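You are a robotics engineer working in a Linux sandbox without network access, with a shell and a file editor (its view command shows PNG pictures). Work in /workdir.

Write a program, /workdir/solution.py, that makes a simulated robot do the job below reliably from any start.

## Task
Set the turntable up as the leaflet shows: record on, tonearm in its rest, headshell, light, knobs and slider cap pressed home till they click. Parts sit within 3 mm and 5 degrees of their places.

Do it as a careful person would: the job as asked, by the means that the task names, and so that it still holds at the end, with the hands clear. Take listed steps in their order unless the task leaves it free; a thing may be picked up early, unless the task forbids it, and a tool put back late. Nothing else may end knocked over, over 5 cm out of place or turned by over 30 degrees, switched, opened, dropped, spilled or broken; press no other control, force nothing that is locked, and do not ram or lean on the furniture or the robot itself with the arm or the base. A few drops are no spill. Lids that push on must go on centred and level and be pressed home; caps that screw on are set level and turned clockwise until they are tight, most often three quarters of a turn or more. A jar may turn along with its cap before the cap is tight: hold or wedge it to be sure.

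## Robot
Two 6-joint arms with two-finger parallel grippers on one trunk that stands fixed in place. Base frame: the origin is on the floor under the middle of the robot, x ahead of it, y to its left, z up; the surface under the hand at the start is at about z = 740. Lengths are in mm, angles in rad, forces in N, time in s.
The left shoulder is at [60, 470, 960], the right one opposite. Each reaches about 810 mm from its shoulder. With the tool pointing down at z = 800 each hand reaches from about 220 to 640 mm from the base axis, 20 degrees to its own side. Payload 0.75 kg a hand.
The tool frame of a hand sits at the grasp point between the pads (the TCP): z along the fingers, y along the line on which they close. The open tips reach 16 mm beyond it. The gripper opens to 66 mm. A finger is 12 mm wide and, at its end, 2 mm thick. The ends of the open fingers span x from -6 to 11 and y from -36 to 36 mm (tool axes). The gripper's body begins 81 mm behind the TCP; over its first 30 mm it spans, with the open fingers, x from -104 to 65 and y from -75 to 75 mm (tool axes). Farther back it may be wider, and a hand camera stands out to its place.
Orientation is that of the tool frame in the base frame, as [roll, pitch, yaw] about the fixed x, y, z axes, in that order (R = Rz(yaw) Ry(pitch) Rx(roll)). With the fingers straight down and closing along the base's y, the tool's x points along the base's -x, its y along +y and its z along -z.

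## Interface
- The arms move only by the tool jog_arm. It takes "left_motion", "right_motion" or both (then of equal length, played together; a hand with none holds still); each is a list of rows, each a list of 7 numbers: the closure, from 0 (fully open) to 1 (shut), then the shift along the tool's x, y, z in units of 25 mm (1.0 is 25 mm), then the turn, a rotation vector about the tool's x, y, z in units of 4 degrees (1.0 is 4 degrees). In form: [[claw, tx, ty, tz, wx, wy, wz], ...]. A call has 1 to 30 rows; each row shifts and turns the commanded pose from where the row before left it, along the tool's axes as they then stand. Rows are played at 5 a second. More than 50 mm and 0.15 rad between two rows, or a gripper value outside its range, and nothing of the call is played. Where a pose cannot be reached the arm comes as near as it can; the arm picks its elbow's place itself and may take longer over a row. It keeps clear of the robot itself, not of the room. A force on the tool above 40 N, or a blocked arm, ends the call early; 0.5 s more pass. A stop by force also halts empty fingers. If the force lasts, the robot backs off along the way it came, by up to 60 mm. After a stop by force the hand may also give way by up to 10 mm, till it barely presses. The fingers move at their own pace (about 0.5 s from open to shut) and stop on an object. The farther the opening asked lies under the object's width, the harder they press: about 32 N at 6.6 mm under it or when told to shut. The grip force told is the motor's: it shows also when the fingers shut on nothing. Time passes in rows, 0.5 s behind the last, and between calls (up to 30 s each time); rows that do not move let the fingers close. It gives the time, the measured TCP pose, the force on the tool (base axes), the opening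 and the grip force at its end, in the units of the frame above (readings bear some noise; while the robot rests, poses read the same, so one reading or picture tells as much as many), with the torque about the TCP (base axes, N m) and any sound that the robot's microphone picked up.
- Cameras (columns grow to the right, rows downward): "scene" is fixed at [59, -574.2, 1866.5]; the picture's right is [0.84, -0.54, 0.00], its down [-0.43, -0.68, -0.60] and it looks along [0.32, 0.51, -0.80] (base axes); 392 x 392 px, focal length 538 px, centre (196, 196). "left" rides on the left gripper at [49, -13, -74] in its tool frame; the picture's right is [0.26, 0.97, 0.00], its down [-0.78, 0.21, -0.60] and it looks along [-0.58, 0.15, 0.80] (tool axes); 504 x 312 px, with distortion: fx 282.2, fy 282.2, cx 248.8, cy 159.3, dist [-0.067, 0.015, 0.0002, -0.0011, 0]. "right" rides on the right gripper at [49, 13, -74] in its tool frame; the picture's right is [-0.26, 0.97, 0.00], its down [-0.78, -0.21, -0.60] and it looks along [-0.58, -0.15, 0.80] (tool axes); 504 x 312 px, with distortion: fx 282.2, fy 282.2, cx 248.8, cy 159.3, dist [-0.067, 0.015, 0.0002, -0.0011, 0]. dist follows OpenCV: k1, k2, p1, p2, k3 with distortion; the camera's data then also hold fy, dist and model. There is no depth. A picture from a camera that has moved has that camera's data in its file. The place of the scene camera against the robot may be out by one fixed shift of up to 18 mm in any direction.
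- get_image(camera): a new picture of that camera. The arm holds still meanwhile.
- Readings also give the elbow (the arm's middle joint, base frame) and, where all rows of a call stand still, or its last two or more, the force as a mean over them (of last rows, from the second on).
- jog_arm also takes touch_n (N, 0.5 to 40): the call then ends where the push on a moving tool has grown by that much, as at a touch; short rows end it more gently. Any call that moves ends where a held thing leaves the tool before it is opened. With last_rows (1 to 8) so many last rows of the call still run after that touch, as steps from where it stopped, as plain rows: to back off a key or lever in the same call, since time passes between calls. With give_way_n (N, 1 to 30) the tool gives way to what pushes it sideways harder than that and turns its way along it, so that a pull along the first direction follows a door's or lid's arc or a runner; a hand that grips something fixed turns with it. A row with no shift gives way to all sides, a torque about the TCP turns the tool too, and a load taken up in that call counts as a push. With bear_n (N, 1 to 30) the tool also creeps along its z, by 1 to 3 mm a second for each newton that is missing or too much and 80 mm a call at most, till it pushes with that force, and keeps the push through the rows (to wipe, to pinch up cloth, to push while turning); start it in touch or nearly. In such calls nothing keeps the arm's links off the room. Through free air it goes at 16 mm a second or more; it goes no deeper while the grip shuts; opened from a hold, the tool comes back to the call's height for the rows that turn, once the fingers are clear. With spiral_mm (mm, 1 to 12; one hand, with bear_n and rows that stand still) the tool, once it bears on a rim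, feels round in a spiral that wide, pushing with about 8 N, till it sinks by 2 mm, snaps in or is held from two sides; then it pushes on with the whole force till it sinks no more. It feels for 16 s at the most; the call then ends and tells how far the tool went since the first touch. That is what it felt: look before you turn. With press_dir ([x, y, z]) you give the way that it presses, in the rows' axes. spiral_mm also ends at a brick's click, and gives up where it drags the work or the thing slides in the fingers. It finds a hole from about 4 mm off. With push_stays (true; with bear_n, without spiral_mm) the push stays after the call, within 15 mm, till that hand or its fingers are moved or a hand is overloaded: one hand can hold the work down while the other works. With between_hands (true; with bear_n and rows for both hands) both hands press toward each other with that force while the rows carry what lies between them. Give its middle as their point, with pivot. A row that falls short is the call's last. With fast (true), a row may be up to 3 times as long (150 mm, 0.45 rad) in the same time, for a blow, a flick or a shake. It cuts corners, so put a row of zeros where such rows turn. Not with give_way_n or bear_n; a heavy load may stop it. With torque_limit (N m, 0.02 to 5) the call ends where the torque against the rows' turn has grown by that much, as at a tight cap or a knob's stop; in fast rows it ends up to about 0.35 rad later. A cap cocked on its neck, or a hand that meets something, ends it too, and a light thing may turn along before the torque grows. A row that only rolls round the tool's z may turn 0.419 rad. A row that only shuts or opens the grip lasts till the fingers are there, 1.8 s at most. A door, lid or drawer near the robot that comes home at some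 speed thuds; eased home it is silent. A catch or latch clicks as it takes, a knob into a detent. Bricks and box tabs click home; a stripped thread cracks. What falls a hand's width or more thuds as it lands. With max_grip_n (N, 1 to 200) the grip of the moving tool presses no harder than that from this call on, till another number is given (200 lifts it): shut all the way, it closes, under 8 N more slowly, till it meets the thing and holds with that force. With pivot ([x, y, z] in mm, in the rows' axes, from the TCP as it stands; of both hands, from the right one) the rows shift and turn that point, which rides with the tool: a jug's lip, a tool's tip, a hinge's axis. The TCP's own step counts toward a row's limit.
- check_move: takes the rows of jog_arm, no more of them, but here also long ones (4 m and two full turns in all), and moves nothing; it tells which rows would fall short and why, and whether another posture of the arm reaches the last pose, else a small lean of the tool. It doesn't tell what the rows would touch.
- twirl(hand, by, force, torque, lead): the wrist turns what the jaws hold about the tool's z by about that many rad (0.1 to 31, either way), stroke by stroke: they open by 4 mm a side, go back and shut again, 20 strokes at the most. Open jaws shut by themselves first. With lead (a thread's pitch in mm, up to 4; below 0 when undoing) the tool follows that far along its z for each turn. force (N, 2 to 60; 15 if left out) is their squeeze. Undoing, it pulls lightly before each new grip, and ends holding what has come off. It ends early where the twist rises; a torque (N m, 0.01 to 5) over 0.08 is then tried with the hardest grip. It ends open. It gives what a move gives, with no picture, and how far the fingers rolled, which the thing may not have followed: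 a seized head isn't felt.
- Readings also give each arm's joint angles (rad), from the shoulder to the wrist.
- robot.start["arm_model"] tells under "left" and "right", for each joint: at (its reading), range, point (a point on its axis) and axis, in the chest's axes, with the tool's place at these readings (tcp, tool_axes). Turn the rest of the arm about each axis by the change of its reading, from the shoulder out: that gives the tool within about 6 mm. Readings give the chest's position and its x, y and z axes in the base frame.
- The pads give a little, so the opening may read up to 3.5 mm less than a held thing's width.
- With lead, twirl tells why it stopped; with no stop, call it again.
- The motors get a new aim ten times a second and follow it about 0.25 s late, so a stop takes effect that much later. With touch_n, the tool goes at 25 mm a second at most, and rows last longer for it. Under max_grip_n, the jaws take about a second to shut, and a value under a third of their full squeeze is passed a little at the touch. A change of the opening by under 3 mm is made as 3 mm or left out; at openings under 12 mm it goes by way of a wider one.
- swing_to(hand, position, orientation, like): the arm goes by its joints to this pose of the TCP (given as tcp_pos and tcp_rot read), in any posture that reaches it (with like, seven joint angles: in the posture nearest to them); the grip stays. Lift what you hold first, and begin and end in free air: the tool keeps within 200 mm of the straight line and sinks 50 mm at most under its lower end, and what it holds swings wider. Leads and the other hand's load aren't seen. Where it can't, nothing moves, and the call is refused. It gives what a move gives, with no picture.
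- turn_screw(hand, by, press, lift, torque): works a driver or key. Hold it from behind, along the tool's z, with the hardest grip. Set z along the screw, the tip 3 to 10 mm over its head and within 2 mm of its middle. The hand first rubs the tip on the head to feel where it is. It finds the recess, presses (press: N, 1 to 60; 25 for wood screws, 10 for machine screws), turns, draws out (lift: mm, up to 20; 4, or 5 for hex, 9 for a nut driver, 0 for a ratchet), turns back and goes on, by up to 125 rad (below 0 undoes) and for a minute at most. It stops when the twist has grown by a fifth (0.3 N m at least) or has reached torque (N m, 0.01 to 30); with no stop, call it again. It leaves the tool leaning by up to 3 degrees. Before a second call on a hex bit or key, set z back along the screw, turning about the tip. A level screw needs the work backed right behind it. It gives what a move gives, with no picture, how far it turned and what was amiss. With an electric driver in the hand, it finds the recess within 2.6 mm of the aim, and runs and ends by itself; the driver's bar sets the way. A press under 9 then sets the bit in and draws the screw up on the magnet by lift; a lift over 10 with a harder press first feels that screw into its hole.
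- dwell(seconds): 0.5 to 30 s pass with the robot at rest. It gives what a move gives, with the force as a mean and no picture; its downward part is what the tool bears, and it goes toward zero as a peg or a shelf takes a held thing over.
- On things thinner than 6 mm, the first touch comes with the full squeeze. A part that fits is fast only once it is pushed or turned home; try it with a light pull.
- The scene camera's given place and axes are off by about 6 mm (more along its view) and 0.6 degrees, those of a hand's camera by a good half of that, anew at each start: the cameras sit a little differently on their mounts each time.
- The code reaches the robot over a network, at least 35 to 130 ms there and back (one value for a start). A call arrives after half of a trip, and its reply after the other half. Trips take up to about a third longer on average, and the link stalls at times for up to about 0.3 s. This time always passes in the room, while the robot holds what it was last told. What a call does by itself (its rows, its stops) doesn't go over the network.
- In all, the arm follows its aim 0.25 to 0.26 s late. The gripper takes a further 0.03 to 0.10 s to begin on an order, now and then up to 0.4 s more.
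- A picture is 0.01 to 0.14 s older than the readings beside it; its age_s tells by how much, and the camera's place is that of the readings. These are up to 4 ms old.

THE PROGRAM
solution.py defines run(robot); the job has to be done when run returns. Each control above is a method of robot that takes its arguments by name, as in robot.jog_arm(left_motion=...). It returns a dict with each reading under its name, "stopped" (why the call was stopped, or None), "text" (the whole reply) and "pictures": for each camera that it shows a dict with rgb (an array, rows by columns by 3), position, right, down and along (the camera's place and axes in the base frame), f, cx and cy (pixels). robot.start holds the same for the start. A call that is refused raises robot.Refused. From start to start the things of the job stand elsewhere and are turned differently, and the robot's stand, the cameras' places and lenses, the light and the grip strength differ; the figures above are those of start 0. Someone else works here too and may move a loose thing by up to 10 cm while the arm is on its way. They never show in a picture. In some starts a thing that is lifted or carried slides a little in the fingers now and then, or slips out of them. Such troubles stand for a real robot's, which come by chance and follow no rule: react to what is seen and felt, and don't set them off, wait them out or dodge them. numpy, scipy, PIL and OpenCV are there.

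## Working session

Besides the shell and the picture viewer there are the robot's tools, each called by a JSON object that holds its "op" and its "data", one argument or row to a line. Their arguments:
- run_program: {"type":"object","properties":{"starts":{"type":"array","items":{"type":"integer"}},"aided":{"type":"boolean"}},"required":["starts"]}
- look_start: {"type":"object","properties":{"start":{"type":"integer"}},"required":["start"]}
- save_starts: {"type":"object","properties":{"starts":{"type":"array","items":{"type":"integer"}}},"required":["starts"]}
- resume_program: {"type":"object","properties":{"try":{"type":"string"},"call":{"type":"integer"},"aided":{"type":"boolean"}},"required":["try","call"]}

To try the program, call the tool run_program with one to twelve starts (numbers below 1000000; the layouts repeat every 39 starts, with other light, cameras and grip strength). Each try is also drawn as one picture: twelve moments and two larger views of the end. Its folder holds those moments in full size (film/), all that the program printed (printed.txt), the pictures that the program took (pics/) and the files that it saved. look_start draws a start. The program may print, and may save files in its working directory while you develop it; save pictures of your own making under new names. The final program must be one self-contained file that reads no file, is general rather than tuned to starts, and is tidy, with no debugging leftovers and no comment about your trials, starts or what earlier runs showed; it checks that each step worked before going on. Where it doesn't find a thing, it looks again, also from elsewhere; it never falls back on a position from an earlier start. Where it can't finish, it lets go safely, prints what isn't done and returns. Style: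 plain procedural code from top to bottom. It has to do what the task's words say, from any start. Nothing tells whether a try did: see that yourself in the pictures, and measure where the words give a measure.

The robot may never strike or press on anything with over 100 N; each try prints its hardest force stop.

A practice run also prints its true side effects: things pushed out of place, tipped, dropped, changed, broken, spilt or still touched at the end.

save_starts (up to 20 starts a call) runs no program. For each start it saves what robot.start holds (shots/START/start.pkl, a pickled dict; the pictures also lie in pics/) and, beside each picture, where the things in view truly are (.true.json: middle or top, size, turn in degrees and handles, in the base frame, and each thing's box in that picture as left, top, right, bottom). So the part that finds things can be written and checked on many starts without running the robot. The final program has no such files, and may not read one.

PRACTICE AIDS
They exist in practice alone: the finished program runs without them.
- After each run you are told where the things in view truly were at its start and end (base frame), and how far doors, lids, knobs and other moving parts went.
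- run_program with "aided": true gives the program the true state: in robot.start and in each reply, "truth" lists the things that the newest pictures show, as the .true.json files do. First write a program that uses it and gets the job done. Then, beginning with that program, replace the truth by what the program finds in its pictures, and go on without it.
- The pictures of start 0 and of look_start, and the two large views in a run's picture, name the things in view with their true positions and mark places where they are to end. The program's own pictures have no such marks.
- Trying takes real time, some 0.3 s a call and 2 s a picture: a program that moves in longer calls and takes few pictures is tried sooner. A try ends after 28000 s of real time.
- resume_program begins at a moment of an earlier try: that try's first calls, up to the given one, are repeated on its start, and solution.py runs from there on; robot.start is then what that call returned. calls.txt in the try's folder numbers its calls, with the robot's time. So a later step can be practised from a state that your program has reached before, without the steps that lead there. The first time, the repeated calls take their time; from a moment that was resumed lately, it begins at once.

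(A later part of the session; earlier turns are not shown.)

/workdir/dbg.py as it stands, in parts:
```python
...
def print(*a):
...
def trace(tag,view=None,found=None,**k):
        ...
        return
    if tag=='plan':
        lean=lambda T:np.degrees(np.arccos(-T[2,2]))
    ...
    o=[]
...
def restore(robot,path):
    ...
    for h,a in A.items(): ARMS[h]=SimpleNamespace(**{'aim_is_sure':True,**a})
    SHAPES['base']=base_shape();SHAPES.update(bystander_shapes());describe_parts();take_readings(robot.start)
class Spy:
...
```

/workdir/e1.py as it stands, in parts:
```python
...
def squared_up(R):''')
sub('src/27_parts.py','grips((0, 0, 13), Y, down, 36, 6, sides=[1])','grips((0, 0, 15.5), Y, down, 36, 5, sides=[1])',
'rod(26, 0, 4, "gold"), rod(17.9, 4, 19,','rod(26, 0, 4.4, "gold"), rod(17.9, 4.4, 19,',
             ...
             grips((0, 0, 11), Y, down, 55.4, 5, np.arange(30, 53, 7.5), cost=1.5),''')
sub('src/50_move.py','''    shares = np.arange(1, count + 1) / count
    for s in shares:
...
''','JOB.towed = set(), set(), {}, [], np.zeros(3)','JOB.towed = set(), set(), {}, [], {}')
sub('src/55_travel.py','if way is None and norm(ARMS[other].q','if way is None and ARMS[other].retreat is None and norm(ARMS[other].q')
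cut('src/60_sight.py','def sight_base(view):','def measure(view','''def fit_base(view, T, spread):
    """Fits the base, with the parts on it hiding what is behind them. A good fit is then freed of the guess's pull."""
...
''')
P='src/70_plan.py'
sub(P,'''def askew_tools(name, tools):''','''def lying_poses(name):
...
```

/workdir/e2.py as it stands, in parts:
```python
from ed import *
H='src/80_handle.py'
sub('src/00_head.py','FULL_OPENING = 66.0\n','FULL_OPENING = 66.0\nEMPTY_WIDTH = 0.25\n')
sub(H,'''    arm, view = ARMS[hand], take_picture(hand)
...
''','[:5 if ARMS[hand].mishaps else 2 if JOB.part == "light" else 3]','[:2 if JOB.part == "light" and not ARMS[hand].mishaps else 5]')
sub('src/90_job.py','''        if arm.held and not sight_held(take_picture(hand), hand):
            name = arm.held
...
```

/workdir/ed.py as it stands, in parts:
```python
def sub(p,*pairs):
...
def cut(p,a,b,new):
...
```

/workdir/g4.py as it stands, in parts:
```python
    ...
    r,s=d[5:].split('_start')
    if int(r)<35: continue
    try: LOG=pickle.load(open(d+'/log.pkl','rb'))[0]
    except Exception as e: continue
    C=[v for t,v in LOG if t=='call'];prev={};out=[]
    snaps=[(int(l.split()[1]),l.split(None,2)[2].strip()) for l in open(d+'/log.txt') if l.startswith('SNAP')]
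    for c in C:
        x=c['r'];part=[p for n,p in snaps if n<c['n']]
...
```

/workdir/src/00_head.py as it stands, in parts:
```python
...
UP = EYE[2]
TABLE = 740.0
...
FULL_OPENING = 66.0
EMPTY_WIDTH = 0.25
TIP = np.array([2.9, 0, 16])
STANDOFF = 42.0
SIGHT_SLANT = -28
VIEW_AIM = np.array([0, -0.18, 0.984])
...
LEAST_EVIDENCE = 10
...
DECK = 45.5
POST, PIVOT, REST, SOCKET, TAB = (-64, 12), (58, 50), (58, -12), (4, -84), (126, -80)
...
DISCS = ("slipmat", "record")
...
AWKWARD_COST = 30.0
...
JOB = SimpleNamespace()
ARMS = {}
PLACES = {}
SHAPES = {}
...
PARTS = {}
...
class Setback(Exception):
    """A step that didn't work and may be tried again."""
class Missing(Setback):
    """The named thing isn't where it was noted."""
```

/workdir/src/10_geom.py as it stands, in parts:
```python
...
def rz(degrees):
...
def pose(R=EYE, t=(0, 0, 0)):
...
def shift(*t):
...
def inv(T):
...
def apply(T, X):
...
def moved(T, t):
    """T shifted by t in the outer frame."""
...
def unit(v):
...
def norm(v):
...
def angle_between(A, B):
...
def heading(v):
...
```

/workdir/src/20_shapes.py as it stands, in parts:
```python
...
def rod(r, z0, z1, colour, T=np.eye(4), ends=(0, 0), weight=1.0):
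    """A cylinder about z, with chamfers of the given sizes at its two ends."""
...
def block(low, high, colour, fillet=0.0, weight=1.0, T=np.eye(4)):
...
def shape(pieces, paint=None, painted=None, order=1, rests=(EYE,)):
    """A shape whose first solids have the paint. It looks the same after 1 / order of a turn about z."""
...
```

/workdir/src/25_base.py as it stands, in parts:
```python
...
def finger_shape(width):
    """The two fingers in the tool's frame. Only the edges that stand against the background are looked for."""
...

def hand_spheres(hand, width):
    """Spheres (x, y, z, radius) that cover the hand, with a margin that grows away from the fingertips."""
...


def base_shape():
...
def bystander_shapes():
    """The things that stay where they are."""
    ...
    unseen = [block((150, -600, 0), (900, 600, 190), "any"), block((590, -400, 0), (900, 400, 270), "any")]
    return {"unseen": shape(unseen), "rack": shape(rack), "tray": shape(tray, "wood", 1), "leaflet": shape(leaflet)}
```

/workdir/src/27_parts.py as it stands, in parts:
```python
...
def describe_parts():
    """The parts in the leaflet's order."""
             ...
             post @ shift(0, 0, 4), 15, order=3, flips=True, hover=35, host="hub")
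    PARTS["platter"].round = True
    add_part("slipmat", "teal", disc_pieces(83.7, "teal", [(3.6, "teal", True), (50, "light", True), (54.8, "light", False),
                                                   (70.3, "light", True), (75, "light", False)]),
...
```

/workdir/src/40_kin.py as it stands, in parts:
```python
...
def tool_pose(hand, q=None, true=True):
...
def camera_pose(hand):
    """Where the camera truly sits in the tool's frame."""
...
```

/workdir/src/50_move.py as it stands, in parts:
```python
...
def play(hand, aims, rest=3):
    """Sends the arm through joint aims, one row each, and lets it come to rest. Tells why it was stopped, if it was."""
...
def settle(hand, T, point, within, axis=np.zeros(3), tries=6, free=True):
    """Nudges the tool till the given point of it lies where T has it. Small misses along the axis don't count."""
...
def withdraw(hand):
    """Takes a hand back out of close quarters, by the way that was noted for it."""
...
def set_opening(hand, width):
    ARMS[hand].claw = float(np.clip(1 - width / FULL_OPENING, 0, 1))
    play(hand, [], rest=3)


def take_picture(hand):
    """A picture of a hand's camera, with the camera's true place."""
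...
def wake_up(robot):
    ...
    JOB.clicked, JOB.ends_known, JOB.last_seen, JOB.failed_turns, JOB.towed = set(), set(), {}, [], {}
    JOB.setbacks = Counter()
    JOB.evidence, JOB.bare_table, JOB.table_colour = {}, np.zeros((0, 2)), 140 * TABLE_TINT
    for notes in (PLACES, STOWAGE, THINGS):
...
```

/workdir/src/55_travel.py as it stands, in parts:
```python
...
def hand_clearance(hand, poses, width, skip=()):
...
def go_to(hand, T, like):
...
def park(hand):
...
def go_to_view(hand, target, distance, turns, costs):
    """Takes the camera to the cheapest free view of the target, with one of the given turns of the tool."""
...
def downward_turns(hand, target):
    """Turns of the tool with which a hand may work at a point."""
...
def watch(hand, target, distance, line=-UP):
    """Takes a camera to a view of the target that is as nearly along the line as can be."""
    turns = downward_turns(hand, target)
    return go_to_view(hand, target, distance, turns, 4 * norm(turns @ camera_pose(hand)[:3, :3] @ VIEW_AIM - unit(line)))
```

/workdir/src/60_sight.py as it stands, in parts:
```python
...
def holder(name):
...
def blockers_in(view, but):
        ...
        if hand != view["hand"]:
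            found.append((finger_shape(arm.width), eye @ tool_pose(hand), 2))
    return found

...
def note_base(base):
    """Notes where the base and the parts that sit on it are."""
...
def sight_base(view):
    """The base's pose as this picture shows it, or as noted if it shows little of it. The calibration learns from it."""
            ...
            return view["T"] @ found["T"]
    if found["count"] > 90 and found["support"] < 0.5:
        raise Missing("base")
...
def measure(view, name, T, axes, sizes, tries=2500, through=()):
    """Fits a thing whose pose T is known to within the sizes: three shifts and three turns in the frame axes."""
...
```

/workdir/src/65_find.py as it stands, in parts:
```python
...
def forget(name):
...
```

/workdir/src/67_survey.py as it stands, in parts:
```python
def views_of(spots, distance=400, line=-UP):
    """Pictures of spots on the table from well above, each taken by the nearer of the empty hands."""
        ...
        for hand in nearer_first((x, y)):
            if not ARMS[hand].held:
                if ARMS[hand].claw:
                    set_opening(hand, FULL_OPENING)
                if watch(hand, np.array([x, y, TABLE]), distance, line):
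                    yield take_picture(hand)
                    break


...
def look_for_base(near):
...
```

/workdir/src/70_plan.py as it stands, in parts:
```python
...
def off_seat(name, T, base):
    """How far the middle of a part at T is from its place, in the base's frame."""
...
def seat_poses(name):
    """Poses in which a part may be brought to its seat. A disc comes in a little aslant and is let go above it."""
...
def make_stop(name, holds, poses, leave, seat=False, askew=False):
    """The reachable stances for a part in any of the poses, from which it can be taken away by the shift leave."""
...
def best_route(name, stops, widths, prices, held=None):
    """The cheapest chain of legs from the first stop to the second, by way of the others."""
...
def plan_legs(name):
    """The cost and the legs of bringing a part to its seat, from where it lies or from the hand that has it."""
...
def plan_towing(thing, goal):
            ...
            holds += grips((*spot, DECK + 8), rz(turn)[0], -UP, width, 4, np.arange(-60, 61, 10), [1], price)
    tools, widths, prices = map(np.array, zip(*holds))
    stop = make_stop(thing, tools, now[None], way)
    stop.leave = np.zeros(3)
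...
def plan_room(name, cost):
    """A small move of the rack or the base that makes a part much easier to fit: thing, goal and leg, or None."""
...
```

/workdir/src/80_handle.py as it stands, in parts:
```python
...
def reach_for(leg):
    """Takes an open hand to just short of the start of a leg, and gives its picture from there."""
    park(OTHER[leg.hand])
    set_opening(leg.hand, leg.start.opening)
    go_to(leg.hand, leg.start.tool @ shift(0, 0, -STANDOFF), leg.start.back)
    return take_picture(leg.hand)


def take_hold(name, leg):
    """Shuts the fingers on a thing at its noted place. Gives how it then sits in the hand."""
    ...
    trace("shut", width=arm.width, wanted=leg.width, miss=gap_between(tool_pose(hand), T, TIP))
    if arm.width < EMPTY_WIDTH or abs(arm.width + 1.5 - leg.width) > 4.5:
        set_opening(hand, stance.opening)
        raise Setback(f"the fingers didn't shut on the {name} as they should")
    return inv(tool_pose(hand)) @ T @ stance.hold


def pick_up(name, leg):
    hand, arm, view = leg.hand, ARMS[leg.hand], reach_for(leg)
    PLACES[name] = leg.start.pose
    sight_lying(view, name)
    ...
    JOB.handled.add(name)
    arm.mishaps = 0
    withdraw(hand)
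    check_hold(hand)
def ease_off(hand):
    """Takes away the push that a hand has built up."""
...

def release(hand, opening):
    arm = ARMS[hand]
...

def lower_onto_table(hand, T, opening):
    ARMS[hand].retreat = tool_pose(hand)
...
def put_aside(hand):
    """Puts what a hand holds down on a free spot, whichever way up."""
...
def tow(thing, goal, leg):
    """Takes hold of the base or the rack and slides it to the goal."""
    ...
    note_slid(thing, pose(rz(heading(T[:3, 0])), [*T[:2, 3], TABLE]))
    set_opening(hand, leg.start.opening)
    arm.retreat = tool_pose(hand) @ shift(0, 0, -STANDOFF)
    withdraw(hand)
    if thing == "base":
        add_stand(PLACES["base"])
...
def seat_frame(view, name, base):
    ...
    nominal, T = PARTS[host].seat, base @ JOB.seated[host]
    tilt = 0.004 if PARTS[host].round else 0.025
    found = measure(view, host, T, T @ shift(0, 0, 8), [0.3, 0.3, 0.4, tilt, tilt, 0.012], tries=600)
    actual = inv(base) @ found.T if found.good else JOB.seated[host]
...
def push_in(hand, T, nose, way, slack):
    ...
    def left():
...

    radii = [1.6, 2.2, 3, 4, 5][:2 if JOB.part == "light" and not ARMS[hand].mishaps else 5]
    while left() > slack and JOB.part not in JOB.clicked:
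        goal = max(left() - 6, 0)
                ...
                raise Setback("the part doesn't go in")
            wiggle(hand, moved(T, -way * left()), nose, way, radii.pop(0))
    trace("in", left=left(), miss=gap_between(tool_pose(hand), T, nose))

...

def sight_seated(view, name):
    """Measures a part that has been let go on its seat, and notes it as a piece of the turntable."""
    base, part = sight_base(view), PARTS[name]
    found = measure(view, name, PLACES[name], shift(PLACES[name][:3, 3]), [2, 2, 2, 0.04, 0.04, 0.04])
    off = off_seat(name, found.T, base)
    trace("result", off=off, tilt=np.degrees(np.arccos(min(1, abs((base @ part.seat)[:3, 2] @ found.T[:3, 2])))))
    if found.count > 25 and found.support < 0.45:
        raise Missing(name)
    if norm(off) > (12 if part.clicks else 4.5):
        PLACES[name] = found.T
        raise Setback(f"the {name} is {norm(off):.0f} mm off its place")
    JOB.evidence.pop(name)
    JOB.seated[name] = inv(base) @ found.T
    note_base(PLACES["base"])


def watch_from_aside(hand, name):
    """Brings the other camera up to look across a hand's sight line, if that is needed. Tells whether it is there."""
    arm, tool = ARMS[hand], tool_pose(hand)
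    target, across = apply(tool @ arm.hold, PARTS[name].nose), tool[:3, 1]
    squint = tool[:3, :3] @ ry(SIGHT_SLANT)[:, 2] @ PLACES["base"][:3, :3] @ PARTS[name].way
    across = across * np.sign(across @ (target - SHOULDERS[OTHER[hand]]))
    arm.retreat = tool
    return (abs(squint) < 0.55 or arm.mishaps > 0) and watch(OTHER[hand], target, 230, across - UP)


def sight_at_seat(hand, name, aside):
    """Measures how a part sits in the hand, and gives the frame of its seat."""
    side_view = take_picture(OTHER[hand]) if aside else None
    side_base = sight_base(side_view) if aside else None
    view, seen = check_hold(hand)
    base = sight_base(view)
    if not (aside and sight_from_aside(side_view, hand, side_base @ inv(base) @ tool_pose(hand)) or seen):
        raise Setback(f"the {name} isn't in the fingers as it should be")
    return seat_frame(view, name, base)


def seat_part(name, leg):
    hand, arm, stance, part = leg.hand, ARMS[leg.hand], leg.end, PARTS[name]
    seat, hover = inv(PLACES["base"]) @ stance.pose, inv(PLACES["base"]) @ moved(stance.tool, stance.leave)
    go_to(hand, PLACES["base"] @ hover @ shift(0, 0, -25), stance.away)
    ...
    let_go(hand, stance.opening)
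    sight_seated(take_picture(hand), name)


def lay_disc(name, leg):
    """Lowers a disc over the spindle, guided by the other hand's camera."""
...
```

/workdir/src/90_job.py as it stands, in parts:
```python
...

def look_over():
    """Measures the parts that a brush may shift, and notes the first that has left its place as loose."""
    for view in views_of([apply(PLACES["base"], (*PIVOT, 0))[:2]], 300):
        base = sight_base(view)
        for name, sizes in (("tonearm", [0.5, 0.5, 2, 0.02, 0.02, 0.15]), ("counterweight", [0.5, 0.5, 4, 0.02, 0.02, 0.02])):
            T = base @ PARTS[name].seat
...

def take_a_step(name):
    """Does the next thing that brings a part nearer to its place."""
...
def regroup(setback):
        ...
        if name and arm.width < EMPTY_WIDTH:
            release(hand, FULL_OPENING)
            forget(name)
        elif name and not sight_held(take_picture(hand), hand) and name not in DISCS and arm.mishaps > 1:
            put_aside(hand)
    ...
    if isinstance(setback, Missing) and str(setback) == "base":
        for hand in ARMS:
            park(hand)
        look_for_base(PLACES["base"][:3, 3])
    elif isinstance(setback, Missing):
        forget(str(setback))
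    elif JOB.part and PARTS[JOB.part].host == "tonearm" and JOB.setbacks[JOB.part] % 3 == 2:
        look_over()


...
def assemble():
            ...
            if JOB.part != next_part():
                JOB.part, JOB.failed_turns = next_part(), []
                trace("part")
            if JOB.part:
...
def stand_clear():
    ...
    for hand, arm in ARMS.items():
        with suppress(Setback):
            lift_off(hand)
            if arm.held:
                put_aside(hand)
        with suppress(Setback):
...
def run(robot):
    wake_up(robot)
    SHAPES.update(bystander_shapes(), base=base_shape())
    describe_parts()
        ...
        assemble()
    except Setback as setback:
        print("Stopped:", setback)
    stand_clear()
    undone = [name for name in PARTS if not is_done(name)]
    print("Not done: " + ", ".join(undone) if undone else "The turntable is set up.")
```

```bash
cd /workdir; rm -rf src_bak41; cp -r src src_bak41; python - <<'E'
from ed import *
# --- shapes, sight
sub('src/25_base.py','''    return {"unseen": shape(unseen), "rack": shape(rack), "tray": shape(tray, "wood", 1), "leaflet": shape(leaflet)}
''','''    return {"unseen": shape(unseen), "rack": shape(rack), "tray": shape(tray, "wood", 1), "leaflet": shape(leaflet)}
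''','''def hand_spheres(hand, width):''','''def hand_shape():
    """The gripper's body, its camera and the wrist, in the tool's frame."""
    boxes = [((-32, -81, -118), (32, 81, -62)), ((-116, -35, -141), (-16, 35, -83)), ((20, -35, -112), (71, 35, -68))]
    return shape([block(low, high, "dark") for low, high in boxes] + [rod(38, -260, -92, "dark")])


def hand_spheres(hand, width):''')
sub('src/60_sight.py','''            found.append((finger_shape(arm.width), eye @ tool_pose(hand), 2))
''','''            found += [(form, eye @ tool_pose(hand), 2) for form in (finger_shape(arm.width), SHAPES["hand"])]
''','''    if found["count"] > 90 and found["support"] < 0.5:''','''    if found["count"] > 90 and found["support"] < 0.42 - 0.12 * JOB.false_alarms:''')
sub('src/50_move.py','''    JOB.setbacks = Counter()
''','''    JOB.setbacks, JOB.false_alarms = Counter(), 0
''','''    ARMS[hand].claw = float(np.clip(1 - width / FULL_OPENING, 0, 1))
    play(hand, [], rest=3)
''','''    claw = float(np.clip(1 - width / FULL_OPENING, 0, 1))
    if claw != ARMS[hand].claw:
        ARMS[hand].claw = claw
        play(hand, [], rest=3)
''')
sub('src/55_travel.py','''    """Takes a camera to a view of the target that is as nearly along the line as can be."""
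    turns = downward_turns(hand, target)
    return go_to_view(hand, target, distance, turns, 4 * norm(turns @ camera_pose(hand)[:3, :3] @ VIEW_AIM - unit(line)))
''','''    """Takes an empty hand's camera to a view of the target that is as nearly along the line as can be."""
    turns = downward_turns(hand, target)
    costs = 4 * norm(turns @ camera_pose(hand)[:3, :3] @ VIEW_AIM - unit(line))
    there = go_to_view(hand, target, distance, turns, costs)
    if there and hand_clearance(hand, tool_pose(hand)[None], FULL_OPENING)[0] > 10:
        set_opening(hand, FULL_OPENING)
    return there
''')
sub('src/67_survey.py','''            if not ARMS[hand].held:
                if ARMS[hand].claw:
                    set_opening(hand, FULL_OPENING)
                if watch(hand, np.array([x, y, TABLE]), distance, line):
                    yield take_picture(hand)
                    break
''','''            if not ARMS[hand].held and watch(hand, np.array([x, y, TABLE + height]), distance, line):
                yield take_picture(hand)
                break
''','def views_of(spots, distance=400, line=-UP):','def views_of(spots, distance=400, line=-UP, height=0):')
sub('src/27_parts.py','''    PARTS["platter"].round = True
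''','')
sub('src/70_plan.py','''    tools, widths, prices = map(np.array, zip(*holds))
    stop = make_stop(thing''','''    if not holds:
        return None
    tools, widths, prices = map(np.array, zip(*holds))
    stop = make_stop(thing''')

# --- handling
p='src/80_handle.py'
sub(p,'''    set_opening(leg.hand, leg.start.opening)
    go_to(leg.hand, leg.start.tool @ shift(0, 0, -STANDOFF), leg.start.back)
    return''','''    if leg.start.opening < ARMS[leg.hand].width:
        set_opening(leg.hand, leg.start.opening)
    go_to(leg.hand, leg.start.tool @ shift(0, 0, -STANDOFF), leg.start.back)
    set_opening(leg.hand, leg.start.opening)
    return''',
'''    if arm.width < EMPTY_WIDTH or abs(arm.width + 1.5 - leg.width) > 4.5:
        set_opening(hand, stance.opening)
        raise Setback(f"the fingers didn't shut on the {name} as they should")
    return inv(tool_pose(hand)) @ T @ stance.hold
''','''    if arm.width < EMPTY_WIDTH or not -4.5 < arm.width + PAD_GIVE - leg.width < (12 if stance.askew else 4.5):
        set_opening(hand, stance.opening)
        raise Setback(f"the fingers didn't shut on the {name} as they should")
    return inv(tool_pose(hand)) @ (PLACES[name] if is_cornered(leg) else T @ stance.hold)
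''',
'''def take_hold(name, leg):''','''def is_cornered(leg):
    """Whether fingers that met a part askew have it by its corners, instead of having turned it."""
    return leg.start.askew and ARMS[leg.hand].width + PAD_GIVE > leg.width + 2


def take_hold(name, leg):''',
'''    arm.mishaps = 0
''','''    arm.mishaps = 2 if is_cornered(leg) else 0
''',
'''[0.3, 0.3, 0.4, tilt, tilt, 0.012], tries=600)''','''[doubt, doubt, 0.4, tilt, tilt, 0.012], tries=600)''',
'''    tilt = 0.004 if PARTS[host].round else 0.025
''','''    doubt, tilt = (0.7, 0.004) if PARTS[host].round else (0.4, 0.025)
''',
'''    radii = [1.6, 2.2, 3, 4, 5][:2 if JOB.part == "light" and not ARMS[hand].mishaps else 5]
''','''    radii = [1.6, 2.2, 3, 4, 5][:2 if JOB.part == "light" and not ARMS[hand].mishaps else 5]
''',
'''            wiggle(hand, moved(T, -way * left()), nose, way, radii.pop(0))
''','''            if left() < 5:
                slack = 5
            wiggle(hand, moved(T, -way * left()), nose, way, radii.pop(0))
''')
cut(p,'def sight_seated(view, name):','def watch_from_aside','''def sight_seated(view, name):
    """Checks a part that has been let go on its seat, and notes it as a piece of the turntable."""
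    base, part = sight_base(view), PARTS[name]
    found = measure(view, name, PLACES[name], shift(PLACES[name][:3, 3]), [2, 2, 2, 0.04, 0.04, 0.04])
    off, turn = off_seat(name, found.T, base), heading((inv(base @ part.seat) @ found.T)[:3, 0])
    line = unit((found.T - view["T"])[:3, 3]) @ base[:3, :3]
    trace("result", off=off, tilt=np.degrees(np.arccos(min(1, abs((base @ part.seat)[:3, 2] @ found.T[:3, 2])))))
    if found.count > 25 and found.support < 0.45:
        raise Missing(name)
    if norm(off - 0.6 * (off @ line) * line) > (12 if part.clicks else 4.5) or name == "tonearm" and abs(turn) > 5:
        PLACES[name] = found.T
        raise Setback(f"the {name} is off its place")
    slides = name == "counterweight" or part.clicks and name not in JOB.clicked
    JOB.evidence.pop(name)
    JOB.seated[name] = moved(part.seat, slides * (off @ part.way) * part.way) @ pose(rz(turn))
    note_base(PLACES["base"])


def weight_error():
    """How far along its stub the counterweight sits from its place."""
    return off_seat("counterweight", JOB.seated["counterweight"], np.eye(4))[1]


def nudge_weight():
    """Looks closely at the counterweight on its stub, and slides it along for as long as it sits off its place."""
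    name, part = "counterweight", PARTS["counterweight"]
    stop = make_stop(name, part.holds, seat_poses(name), np.zeros(3))
    leg = next(iter(best_route(name, [stop, stop], part.widths, part.costs)[1]), None)
    if not leg:
        raise Setback("no hand reaches the counterweight")
    hand, seat = leg.hand, inv(PLACES["base"]) @ leg.start.pose
    view = reach_for(leg)
    for tries_left in (3, 2, 1, 0):
        base = sight_base(view)
        found = measure(view, name, base @ part.seat, shift((base @ part.seat)[:3, 3]), [2.5, 2.5, 2, 0.03, 0.03, 0.03])
        error = off_seat(name, found.T, base)[1] if found.good else 0
        trace("nudge", error=error)
        JOB.seated[name] = shift(0, error, 0) @ part.seat
        if abs(error) < 1.4 or not tries_left:
            return
        PLACES[name] = base @ shift(0, error, 0) @ seat
        take_hold(name, leg)
        with suppress(Setback):
            settle(hand, moved(tool_pose(hand), -error * base[:3, 1]), TIP, 0.5, free=False)
        back_away(hand, leg.start.opening)
        view = take_picture(hand)


''')
cut(p,'def release(hand, opening):','def lower_onto_table','''def note_release(hand):
    """Notes that what a hand holds now lies where the hand has it."""
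    arm = ARMS[hand]
    JOB.ends_known.add(arm.held)
    PLACES[arm.held], JOB.evidence[arm.held], arm.held = tool_pose(hand) @ arm.hold, LEAST_EVIDENCE, None


def back_away(hand, opening):
    """Opens the fingers and draws them back."""
    set_opening(hand, opening)
    ARMS[hand].retreat = tool_pose(hand) @ shift(0, 0, -STANDOFF)
    withdraw(hand)


def let_go(hand, opening):
    ease_off(hand)
    note_release(hand)
    back_away(hand, opening)


''')
sub(p,'''    set_opening(hand, leg.start.opening)
    arm.retreat = tool_pose(hand) @ shift(0, 0, -STANDOFF)
    withdraw(hand)
    if thing == "base":''','''    back_away(hand, leg.start.opening)
    if thing == "base":''','''    hand, arm, view = leg.hand, ARMS[leg.hand], reach_for(leg)
    if thing == "base":''','''    hand, view = leg.hand, reach_for(leg)
    if thing == "base":''','''    sight_seated(take_picture(hand), name)
''','''    sight_seated(take_picture(hand), name)
    if name == "counterweight" and abs(weight_error()) > 1.6:
        nudge_weight()
''','''        with suppress(Setback):
            settle(hand, moved(tool_pose(hand), -error * base[:3, 1]), TIP, 0.5, free=False)
''','''        with suppress(Setback):
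            settle(hand, moved(tool_pose(hand), -error * base[:3, 1]), TIP, 0.5, free=False)
        ease_off(hand)
''')
sub('src/00_head.py','EMPTY_WIDTH = 0.25\n','EMPTY_WIDTH = 0.25\nPAD_GIVE = 1.5\n')

# --- the job
p='src/90_job.py'
cut(p,'def look_over():','def take_a_step','''def check_tonearm():
    """Looks from up to three sides till it sees the tonearm in its rest. Notes it as loose if it is seen elsewhere."""
    name = "headshell" if "headshell" in JOB.seated else "tonearm"
    seat, pivot, sightings = PARTS[name].seat, PARTS["tonearm"].seat, []
    for side in (0, 0.6, -0.6):
        for view in views_of([apply(PLACES["base"], (*REST, 0))[:2]], 250, (0, side, -1), DECK):
            base = sight_base(view)
            found = measure(view, name, base @ seat, base @ pivot, [0.5, 0.5, 1, 0.03, 0.01, 0.12])
            T = found.T @ inv(seat) @ pivot
            trace("over", name=name, off=off_seat(name, found.T, base), turn=angle_between(base @ pivot, T))
            if found.good and angle_between(base @ pivot, T) < 4:
                return
            sightings += [(found.support, T)] * found.good
    if sightings:
        note_loose("tonearm", max(sightings, key=lambda sighting: sighting[0])[1])


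def check_weight():
    """Measures the counterweight from above, and has it nudged unless it is plainly at its place."""
    name, seat = "counterweight", PARTS["counterweight"].seat
    for view in views_of([apply(PLACES["base"], seat[:3, 3])[:2]], 200, height=DECK + 30):
        base = sight_base(view)
        found = measure(view, name, base @ seat, base @ seat, [0.5, 0.5, 3, 0.02, 0.02, 0.02])
        trace("over", name=name, off=off_seat(name, found.T, base))
        if found.support > 0.7 and norm(off_seat(name, found.T, base)) < 1.6:
            JOB.seated[name] = seat
            return
    nudge_weight()


def attempt(action, name, leg, stance):
    """Does something with a part. Unless that gets through, the tool's turn in the stance is noted as a poor one."""
    JOB.failed_turns.append(stance.tool[:3, :3])
    action(name, leg)
    JOB.failed_turns.pop()


def sits_as_planned(leg):
    arm, planned = ARMS[leg.hand], leg.start.hold
    return not arm.mishaps and norm((arm.hold - planned)[:3, 3]) < 3 and angle_between(arm.hold, planned) < 4


def carry_on(name):
    """Makes room for a part if it needs that, or else takes it on the next leg of its way."""
    hand, (cost, legs) = holder(name), plan_legs(name)
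    awkward = not legs or not hand and cost > AWKWARD_COST - 2 * JOB.setbacks[name]
    room = plan_room(name, cost) if awkward else None
    if room:
        tow(*room)
    elif legs:
        leg = legs[0]
        if not hand:
            attempt(pick_up, name, leg, leg.start)
        if hand or sits_as_planned(leg):
            attempt(set_down if not leg.end.seat else lay_disc if name in DISCS else seat_part, name, leg, leg.end)
    elif hand:
        put_aside(hand)
    else:
        raise Setback(f"there is no way to bring the {name} to its place")


''')
sub(p,'''            release(hand, FULL_OPENING)
            forget(name)
''','''            note_release(hand)
            set_opening(hand, 12)
            forget(name)
''','''        for hand in ARMS:
            park(hand)
        look_for_base(PLACES["base"][:3, 3])
''','''        before = PLACES["base"][:3, 3]
        for hand in ARMS:
            park(hand)
        look_for_base(before)
        JOB.false_alarms += norm(PLACES["base"][:3, 3] - before) < 3
''','''JOB.setbacks[JOB.part] % 3 == 2:
        look_over()
''','''JOB.setbacks[JOB.part] % 3 == 2:
        check_tonearm()
''','''                JOB.part, JOB.failed_turns = next_part(), []
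''','''                JOB.part, JOB.failed_turns, JOB.false_alarms = next_part(), [], 0
''','''            else:
                look_over()
                if not next_part() or steps[None] > 3:
                    return
''','''                continue
            check_tonearm()
            if not next_part():
                check_weight()
                return
''','''base=base_shape())''','''base=base_shape(), hand=hand_shape())''',
'''    except Setback as setback:
        print("Stopped:", setback)
''','''    except Exception as trouble:
        trace("crash", why=trouble)
        print("Stopped:", trouble)
''','''    undone = [name for name in PARTS if not is_done(name)]
''','''    undone = [name for name in PARTS if not is_done(name) or name == "counterweight" and abs(weight_error()) > 3]
''')
sub('dbg.py',"SHAPES['base']=base_shape();SHAPES.update(bystander_shapes());describe_parts();take","SHAPES['base']=base_shape();SHAPES['hand']=hand_shape();JOB.false_alarms=0;SHAPES.update(bystander_shapes());describe_parts();take",
"""    if tag=='plan':""","""    if tag=='crash' and not isinstance(k['why'],Setback):
        import traceback;print('CRASH',traceback.format_exc())
    if tag=='plan':""")
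sub('d4.py',"SHAPES['base']=base_shape();","SHAPES['base']=base_shape();SHAPES['hand']=hand_shape();JOB.false_alarms=0;")
E
./mk.sh; sed -n '/^def take_a_step/,$p' src/90_job.py; grep -n "release(" src/*.py
```

```text
def take_a_step(name):
    """Does the next thing that brings a part nearer to its place."""
    for hand, arm in ARMS.items():
        if arm.held not in (None, name):
            put_aside(hand)
    if name in JOB.seated:
        press_from_above(name)
        if name not in JOB.clicked:
            note_loose(name, PLACES[name])
            raise Setback(f"the {name} didn't click")
        JOB.seated[name] = PARTS[name].seat
        note_base(PLACES["base"])
    elif name not in PLACES and not holder(name):
        look_for(name, JOB.last_seen.get(name, PLACES["base"])[:3, 3])
    elif name in ("cap", "light") and name in PLACES and name not in JOB.ends_known:
        tell_ends_apart(name)
    else:
        carry_on(name)


def regroup(setback):
    """Takes the hands out of close quarters and finds out what they still hold."""
    for hand, arm in sorted(ARMS.items(), key=lambda item: not item[1].held):
        lift_off(hand)
        arm.mishaps += 1
        name = arm.held
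        if name and arm.width < EMPTY_WIDTH:
            note_release(hand)
            set_opening(hand, 12)
            forget(name)
        elif name and not sight_held(take_picture(hand), hand) and name not in DISCS and arm.mishaps > 1:
            put_aside(hand)
            forget(name)
    if isinstance(setback, Missing) and str(setback) == "base":
        before = PLACES["base"][:3, 3]
        for hand in ARMS:
            park(hand)
        look_for_base(before)
        JOB.false_alarms += norm(PLACES["base"][:3, 3] - before) < 3
    elif isinstance(setback, Missing):
        forget(str(setback))
    elif JOB.part and PARTS[JOB.part].host == "tonearm" and JOB.setbacks[JOB.part] % 3 == 2:
        check_tonearm()


def next_part():
    return next((name for name in PARTS if not is_done(name)), None)


def assemble():
    """Works on the first part that isn't done, tries again after each setback, and looks the whole over at the end."""
    steps, setback = Counter(), None
    while steps[JOB.part] < 40 and JOB.setbacks[JOB.part] < 9:
        steps[JOB.part] += 1
        try:
            if setback:
                pending, setback = setback, None
                regroup(pending)
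            if JOB.part != next_part():
                JOB.part, JOB.failed_turns, JOB.false_alarms = next_part(), [], 0
                trace("part")
            if JOB.part:
                take_a_step(JOB.part)
                continue
            check_tonearm()
            if not next_part():
                check_weight()
                return
        except Setback as trouble:
            trace("SETBACK", why=repr(trouble))
            setback = trouble
            JOB.setbacks[JOB.part] += 1
    raise Setback(f"no headway with the {JOB.part or 'last check'} ({setback})")


def stand_clear():
    """Puts down what the hands still hold and takes them away."""
    for hand, arm in ARMS.items():
        with suppress(Setback):
            lift_off(hand)
            if arm.held:
                put_aside(hand)
        with suppress(Setback):
            park(hand)


def run(robot):
    wake_up(robot)
    SHAPES.update(bystander_shapes(), base=base_shape(), hand=hand_shape())
    describe_parts()
    try:
        get_bearings()
        assemble()
    except Exception as trouble:
        trace("crash", why=trouble)
        print("Stopped:", trouble)
    stand_clear()
    undone = [name for name in PARTS if not is_done(name) or name == "counterweight" and abs(weight_error()) > 3]
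    print("Not done: " + ", ".join(undone) if undone else "The turntable is set up.")
src/80_handle.py:67:def note_release(hand):
src/80_handle.py:83:    note_release(hand)
src/90_job.py:100:            note_release(hand)
```

```bash
cd /workdir && cat mk.sh && cat resume.txt && ./mk.sh && wc -l src/*.py dbg.py solution.py && ls runs | tail -15
```

```text
#!/bin/bash
cat src/*.py dbg.py "$@" > solution.py && python -c "import solution;solution.run"
   100 src/00_head.py
    87 src/10_geom.py
   119 src/20_shapes.py
    75 src/25_base.py
    99 src/27_parts.py
   164 src/30_fit.py
   129 src/40_kin.py
   170 src/50_move.py
   173 src/55_travel.py
   138 src/60_sight.py
   135 src/65_find.py
    80 src/67_survey.py
   227 src/70_plan.py
   416 src/80_handle.py
   171 src/90_job.py
   117 dbg.py
  2400 solution.py
  4800 total
039_start97
040_start136
040_start143
041_start117
041_start122
041_start127
041_start128
041_start131
041_start138
041_start141
041_start142
041_start144
041_start147
041_start152
041_start182
```

```bash
cd /workdir && cat src/90_job.py && cat dbg.py
```

```text
# ---------------------------------------------------------------- the job

def is_done(name):
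    return name in JOB.seated and (name in JOB.clicked or not PARTS[name].clicks)


def note_loose(name, T):
    PLACES[name], JOB.evidence[name] = T, LEAST_EVIDENCE
    del JOB.seated[name]


def check_tonearm():
    """Looks from up to three sides till it sees the tonearm in its rest. Notes it as loose if it is seen elsewhere."""
    name = "headshell" if "headshell" in JOB.seated else "tonearm"
    seat, pivot, sightings = PARTS[name].seat, PARTS["tonearm"].seat, []
    for side in (0, 0.6, -0.6):
        for view in views_of([apply(PLACES["base"], (*REST, 0))[:2]], 250, (0, side, -1), DECK):
            base = sight_base(view)
            found = measure(view, name, base @ seat, base @ pivot, [0.5, 0.5, 1, 0.03, 0.01, 0.12])
            T = found.T @ inv(seat) @ pivot
            trace("over", name=name, off=off_seat(name, found.T, base), turn=angle_between(base @ pivot, T))
            if found.good and angle_between(base @ pivot, T) < 4:
                return
            sightings += [(found.support, T)] * found.good
    if sightings:
        note_loose("tonearm", max(sightings, key=lambda sighting: sighting[0])[1])


def check_weight():
    """Measures the counterweight from above, and has it nudged unless it is plainly at its place."""
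    name, seat = "counterweight", PARTS["counterweight"].seat
    for view in views_of([apply(PLACES["base"], seat[:3, 3])[:2]], 200, height=DECK + 30):
        base = sight_base(view)
        found = measure(view, name, base @ seat, base @ seat, [0.5, 0.5, 3, 0.02, 0.02, 0.02])
        trace("over", name=name, off=off_seat(name, found.T, base))
        if found.support > 0.7 and norm(off_seat(name, found.T, base)) < 1.6:
            JOB.seated[name] = seat
            return
    nudge_weight()


def attempt(action, name, leg, stance):
    """Does something with a part. Unless that gets through, the tool's turn in the stance is noted as a poor one."""
    JOB.failed_turns.append(stance.tool[:3, :3])
    action(name, leg)
    JOB.failed_turns.pop()


def sits_as_planned(leg):
    arm, planned = ARMS[leg.hand], leg.start.hold
    return not arm.mishaps and norm((arm.hold - planned)[:3, 3]) < 3 and angle_between(arm.hold, planned) < 4


def carry_on(name):
    """Makes room for a part if it needs that, or else takes it on the next leg of its way."""
    hand, (cost, legs) = holder(name), plan_legs(name)
    awkward = not legs or not hand and cost > AWKWARD_COST - 2 * JOB.setbacks[name]
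    room = plan_room(name, cost) if awkward else None
    if room:
        tow(*room)
    elif legs:
        leg = legs[0]
        if not hand:
            attempt(pick_up, name, leg, leg.start)
        if hand or sits_as_planned(leg):
            attempt(set_down if not leg.end.seat else lay_disc if name in DISCS else seat_part, name, leg, leg.end)
    elif hand:
        put_aside(hand)
    else:
        raise Setback(f"there is no way to bring the {name} to its place")


def take_a_step(name):
    """Does the next thing that brings a part nearer to its place."""
    for hand, arm in ARMS.items():
        if arm.held not in (None, name):
            put_aside(hand)
    if name in JOB.seated:
        press_from_above(name)
        if name not in JOB.clicked:
            note_loose(name, PLACES[name])
            raise Setback(f"the {name} didn't click")
        JOB.seated[name] = PARTS[name].seat
        note_base(PLACES["base"])
    elif name not in PLACES and not holder(name):
        look_for(name, JOB.last_seen.get(name, PLACES["base"])[:3, 3])
    elif name in ("cap", "light") and name in PLACES and name not in JOB.ends_known:
        tell_ends_apart(name)
    else:
        carry_on(name)


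def regroup(setback):
    """Takes the hands out of close quarters and finds out what they still hold."""
    for hand, arm in sorted(ARMS.items(), key=lambda item: not item[1].held):
        lift_off(hand)
        arm.mishaps += 1
        name = arm.held
        if name and arm.width < EMPTY_WIDTH:
            note_release(hand)
            set_opening(hand, 12)
            forget(name)
        elif name and not sight_held(take_picture(hand), hand) and name not in DISCS and arm.mishaps > 1:
            put_aside(hand)
            forget(name)
    if isinstance(setback, Missing) and str(setback) == "base":
        before = PLACES["base"][:3, 3]
        for hand in ARMS:
            park(hand)
        look_for_base(before)
        JOB.false_alarms += norm(PLACES["base"][:3, 3] - before) < 3
    elif isinstance(setback, Missing):
        forget(str(setback))
    elif JOB.part and PARTS[JOB.part].host == "tonearm" and JOB.setbacks[JOB.part] % 3 == 2:
        check_tonearm()


def next_part():
    return next((name for name in PARTS if not is_done(name)), None)


def assemble():
    """Works on the first part that isn't done, tries again after each setback, and looks the whole over at the end."""
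    steps, setback = Counter(), None
    while steps[JOB.part] < 40 and JOB.setbacks[JOB.part] < 9:
        steps[JOB.part] += 1
        try:
            if setback:
                pending, setback = setback, None
                regroup(pending)
            if JOB.part != next_part():
                JOB.part, JOB.failed_turns, JOB.false_alarms = next_part(), [], 0
                trace("part")
            if JOB.part:
                take_a_step(JOB.part)
                continue
            check_tonearm()
            if not next_part():
                check_weight()
                return
        except Setback as trouble:
            trace("SETBACK", why=repr(trouble))
            setback = trouble
            JOB.setbacks[JOB.part] += 1
    raise Setback(f"no headway with the {JOB.part or 'last check'} ({setback})")


def stand_clear():
    """Puts down what the hands still hold and takes them away."""
    for hand, arm in ARMS.items():
        with suppress(Setback):
            lift_off(hand)
            if arm.held:
                put_aside(hand)
        with suppress(Setback):
            park(hand)


def run(robot):
    wake_up(robot)
    SHAPES.update(bystander_shapes(), base=base_shape(), hand=hand_shape())
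    describe_parts()
    try:
        get_bearings()
        assemble()
    except Exception as trouble:
        trace("crash", why=trouble)
        print("Stopped:", trouble)
    stand_clear()
    undone = [name for name in PARTS if not is_done(name) or name == "counterweight" and abs(weight_error()) > 3]
    print("Not done: " + ", ".join(undone) if undone else "The turntable is set up.")

# ================= development aids
import pickle, time
QUIET=[0];LAST=[];STOP=[];LOG=[];TRUTH={}
_print=print
def print(*a):
    with open('log.txt','a') as f: _print(*a,file=f)
np.set_printoptions(precision=2,suppress=True,linewidth=200)
def fmt(x):
    if isinstance(x,np.ndarray): return '['+' '.join('%.1f'%(v*(57.3 if len(x)==6 and i>2 and fmt.rad else 1)) for i,v in enumerate(x))+']'
    return '%.1f'%x if isinstance(x,float) else str(x)
def trace(tag,view=None,found=None,**k):
    head='%4d %4.0f '%(JOB.robot.n,JOB.reply['clock'])
    if tag=='part':
        if LAST: true_off(LAST[-1])
        if JOB.part: LAST.append(JOB.part);snap(JOB.part)
        if STOP and JOB.part==STOP[0]: raise SystemExit
        return
    if tag=='crash' and not isinstance(k['why'],Setback):
        import traceback;print('CRASH',traceback.format_exc())
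    if tag=='plan':
        lean=lambda T:np.degrees(np.arccos(-T[2,2]))
        print(head+'PLAN %s %.1f'%(k['name'],k['cost']-LEG_COST*len(k['legs'])),'+'.join('%s%s%.0f/%.0f(%s)'%(l.hand[0].upper(),'*'*int(l.start.askew),lean(l.start.tool),lean(l.end.tool),'cam below' if l.end.tool[2,0]<0 else 'cam above') for l in k['legs']));return
    o=[]
    if QUIET[0] and found is not None and tag!='base': return
    for a,b in k.items(): fmt.rad=a in('miss','change');o.append(a+' '+fmt(b))
    if found is not None: o.insert(0,'v%d support %.2f count %d surprise %.1f'%(view['i'],found['support'],found['count'],found.get('surprise',0)));view.setdefault('fits',[]).append((tag,found))
    print(head+tag,*o)
def snap(label):
    n=JOB.robot.n;print('SNAP',n,label)
    pickle.dump((n,{h:dict(vars(a)) for h,a in ARMS.items()},{k:v for k,v in vars(JOB).items() if k not in('robot','reply')},PLACES,TRUTH),open('snap%d.pkl'%n,'wb'))
def restore(robot,path):
    n,A,J,P,T=pickle.load(open(path,'rb'));robot.n=n;JOB.robot=robot;vars(JOB).update(J);PLACES.update(P);TRUTH.update(T)
    for h,a in A.items(): ARMS[h]=SimpleNamespace(**{'aim_is_sure':True,**a})
    SHAPES['base']=base_shape();SHAPES['hand']=hand_shape();JOB.false_alarms=0;SHAPES.update(bystander_shapes());describe_parts();take_readings(robot.start)
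class Spy:
    def __init__(s,r): s.r=r;s.start=r.start;s.Refused=r.Refused;s.n=0;s.note(r.start)
    def note(s,r):
        T=r.get('truth') or [];B=next((t for t in T if t['name']=='turntable base'),TRUTH.get('turntable base'))
        for t in T:
            old=TRUTH.get(t['name']);mine=[k for k,v in NAMES.items() if v==t['name']]
            if B: t['rel']=rz(-B['yaw'])@np.subtract(t['centre'],B['centre'])
            if old and not (t['name']==NAMES.get(getattr(JOB,'part',None)) and JOB.part in JOB.handled) and not TOWING:
                d=np.subtract(t['centre'],old['centre'])
                if norm(d)>3.5 and not (mine and mine[0] in JOB.seated and 'rel' in old and norm(t['rel']-old['rel'])<3.5): print('     MOVED',s.n,t['name'],d,'turn %.0f'%wrap(t['yaw']-old['yaw']),'tilt',t['tilt'])
            TRUTH[t['name']]=t
    def __getattr__(s,name):
        def f(**k):
            r=getattr(s.r,name)(**k);s.note(r);s.n+=1
            if name=='check_move': return r
            extra=[l for l in r['text'].split('\n') if not l.startswith(('clock','left','right','chest','truth')) and name!='get_image']
            extra=[l for l in extra if 'since the first touch' not in l and 'stops so far' not in l]
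            if extra or r['stopped']: print('     call',s.n,name,*[e[:150] for e in extra or [r['stopped']]],r.get('heard',''))
            LOG.append(('call',dict(n=s.n,name=name,args=k,r={a:b for a,b in r.items() if a not in('pictures','text')})))
            return r
        return f
_mv=make_view
def make_view(hand,picture):
    v=_mv(hand,picture);v['n']=JOB.robot.n;v['i']=sum(t=='view' for t,_ in LOG);v['truth']=dict(TRUTH);v['places']=dict(PLACES);v['cam']=camera_pose(hand)
    for t,o in LOG:
        if t=='view' and 'live' in o and o['i']<v['i']-1: o.pop('live').pop('slopes',None)
    LOG.append(('view',dict({a:b for a,b in v.items() if a!='image'},fits=v.setdefault('fits',[]),live=v)));return v
def save():
    for t,v in LOG:
        if t=='view':
            v.pop('live',None)
    import resource;print('RSS',resource.getrusage(0).ru_maxrss//1000,'CPU %.0f'%time.process_time())
    pickle.dump((LOG,{h:dict(vars(a)) for h,a in ARMS.items()},JOB.sightings,JOB.stands),open('log.pkl','wb'))
NAMES={'hub':'spindle hub','platter':'platter','slipmat':'slipmat','adapter':'single adapter','record':'vinyl record','tonearm':'tonearm','counterweight':'counterweight','headshell':'headshell','red knob':'red knob','yellow knob':'yellow knob','blue knob':'blue knob','cap':'slider cap','light':'target light','rack':'record rack','tray':'parts block','leaflet':'leaflet','base':'turntable base'}
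def true_pose(name,t):
    y=t['yaw'];c=np.array(t['centre']);R=rz(y)
    if name in('base','rack','tray','leaflet'): return pose(R,[c[0],c[1],TABLE])
    if name=='platter': R=rz(y+30)
    if t['tilt']>45:
        if name in('slipmat','record','counterweight'): R=rz(y)@rx(90)
        if name=='cap': R=rz(y+90)@rx(90)@rz(90)
        if name=='light': R=rz(y+90)@rx(90)
    m=SHAPES[name]['middle']*([0,1,1] if name=='headshell' else 1)
    T=pose(R,c-R@m)
    low=apply(T,SHAPES[name]['points'])[:,2].min()
    if abs(low-TABLE)<2: T[2,3]+=TABLE-low
    return T
def true_off(name):
    if NAMES[name] not in TRUTH: return
    B=true_pose('base',TRUTH['turntable base']);t=TRUTH[NAMES[name]];m=SHAPES[name]['middle']*([0,1,1] if name=='headshell' else 1)
    print('     TRUE',name,apply(inv(B),t['centre'])-apply(PARTS[name].seat,m),'tilt',t['tilt'],'yaw %.0f'%wrap(t['yaw']-TRUTH['turntable base']['yaw']))
_run=run
def run(robot):
    robot=Spy(robot)
    try:
        R=open('/workdir/resume.txt').read().split()
        if R:
            restore(robot,'/workdir/runs/%s/snap%s.pkl'%(R[0],R[1]))
            try:
                STOP.extend(list(PARTS)[int(R[2]):][:1]);JOB.part=None;JOB.setbacks=Counter()
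                if not isinstance(JOB.towed,dict): JOB.towed={}
                assemble()
            except (Setback,SystemExit) as e: print('STOPPED',e)
            stand_clear()
        else: _run(robot)
        if TRUTH:
            robot.get_image(camera='scene');print('END')
            for name in JOB.seated: true_off(name)
    finally: save()
_ts=take_stock
def take_stock(v,*a):
    QUIET[0]=1;_ts(v,*a);QUIET[0]=0;v.pop('slopes',None)
_play=play
def play(hand,aims,rest=3,**o):
    arm=ARMS[hand];a,q=arm.aim.copy(),arm.q.copy();r=_play(hand,aims,rest)
    LOG.append(('play',dict(n=JOB.robot.n,hand=hand,a0=a,q0=q,a1=arm.aim.copy(),q1=arm.q.copy(),rows=len(aims),o=o,bias=arm.bias.copy(),force=arm.force)));return r
TOWING=[]
_tow=tow
def tow(*a):
    TOWING.append(1)
    try: _tow(*a)
    finally: TOWING.clear()
```

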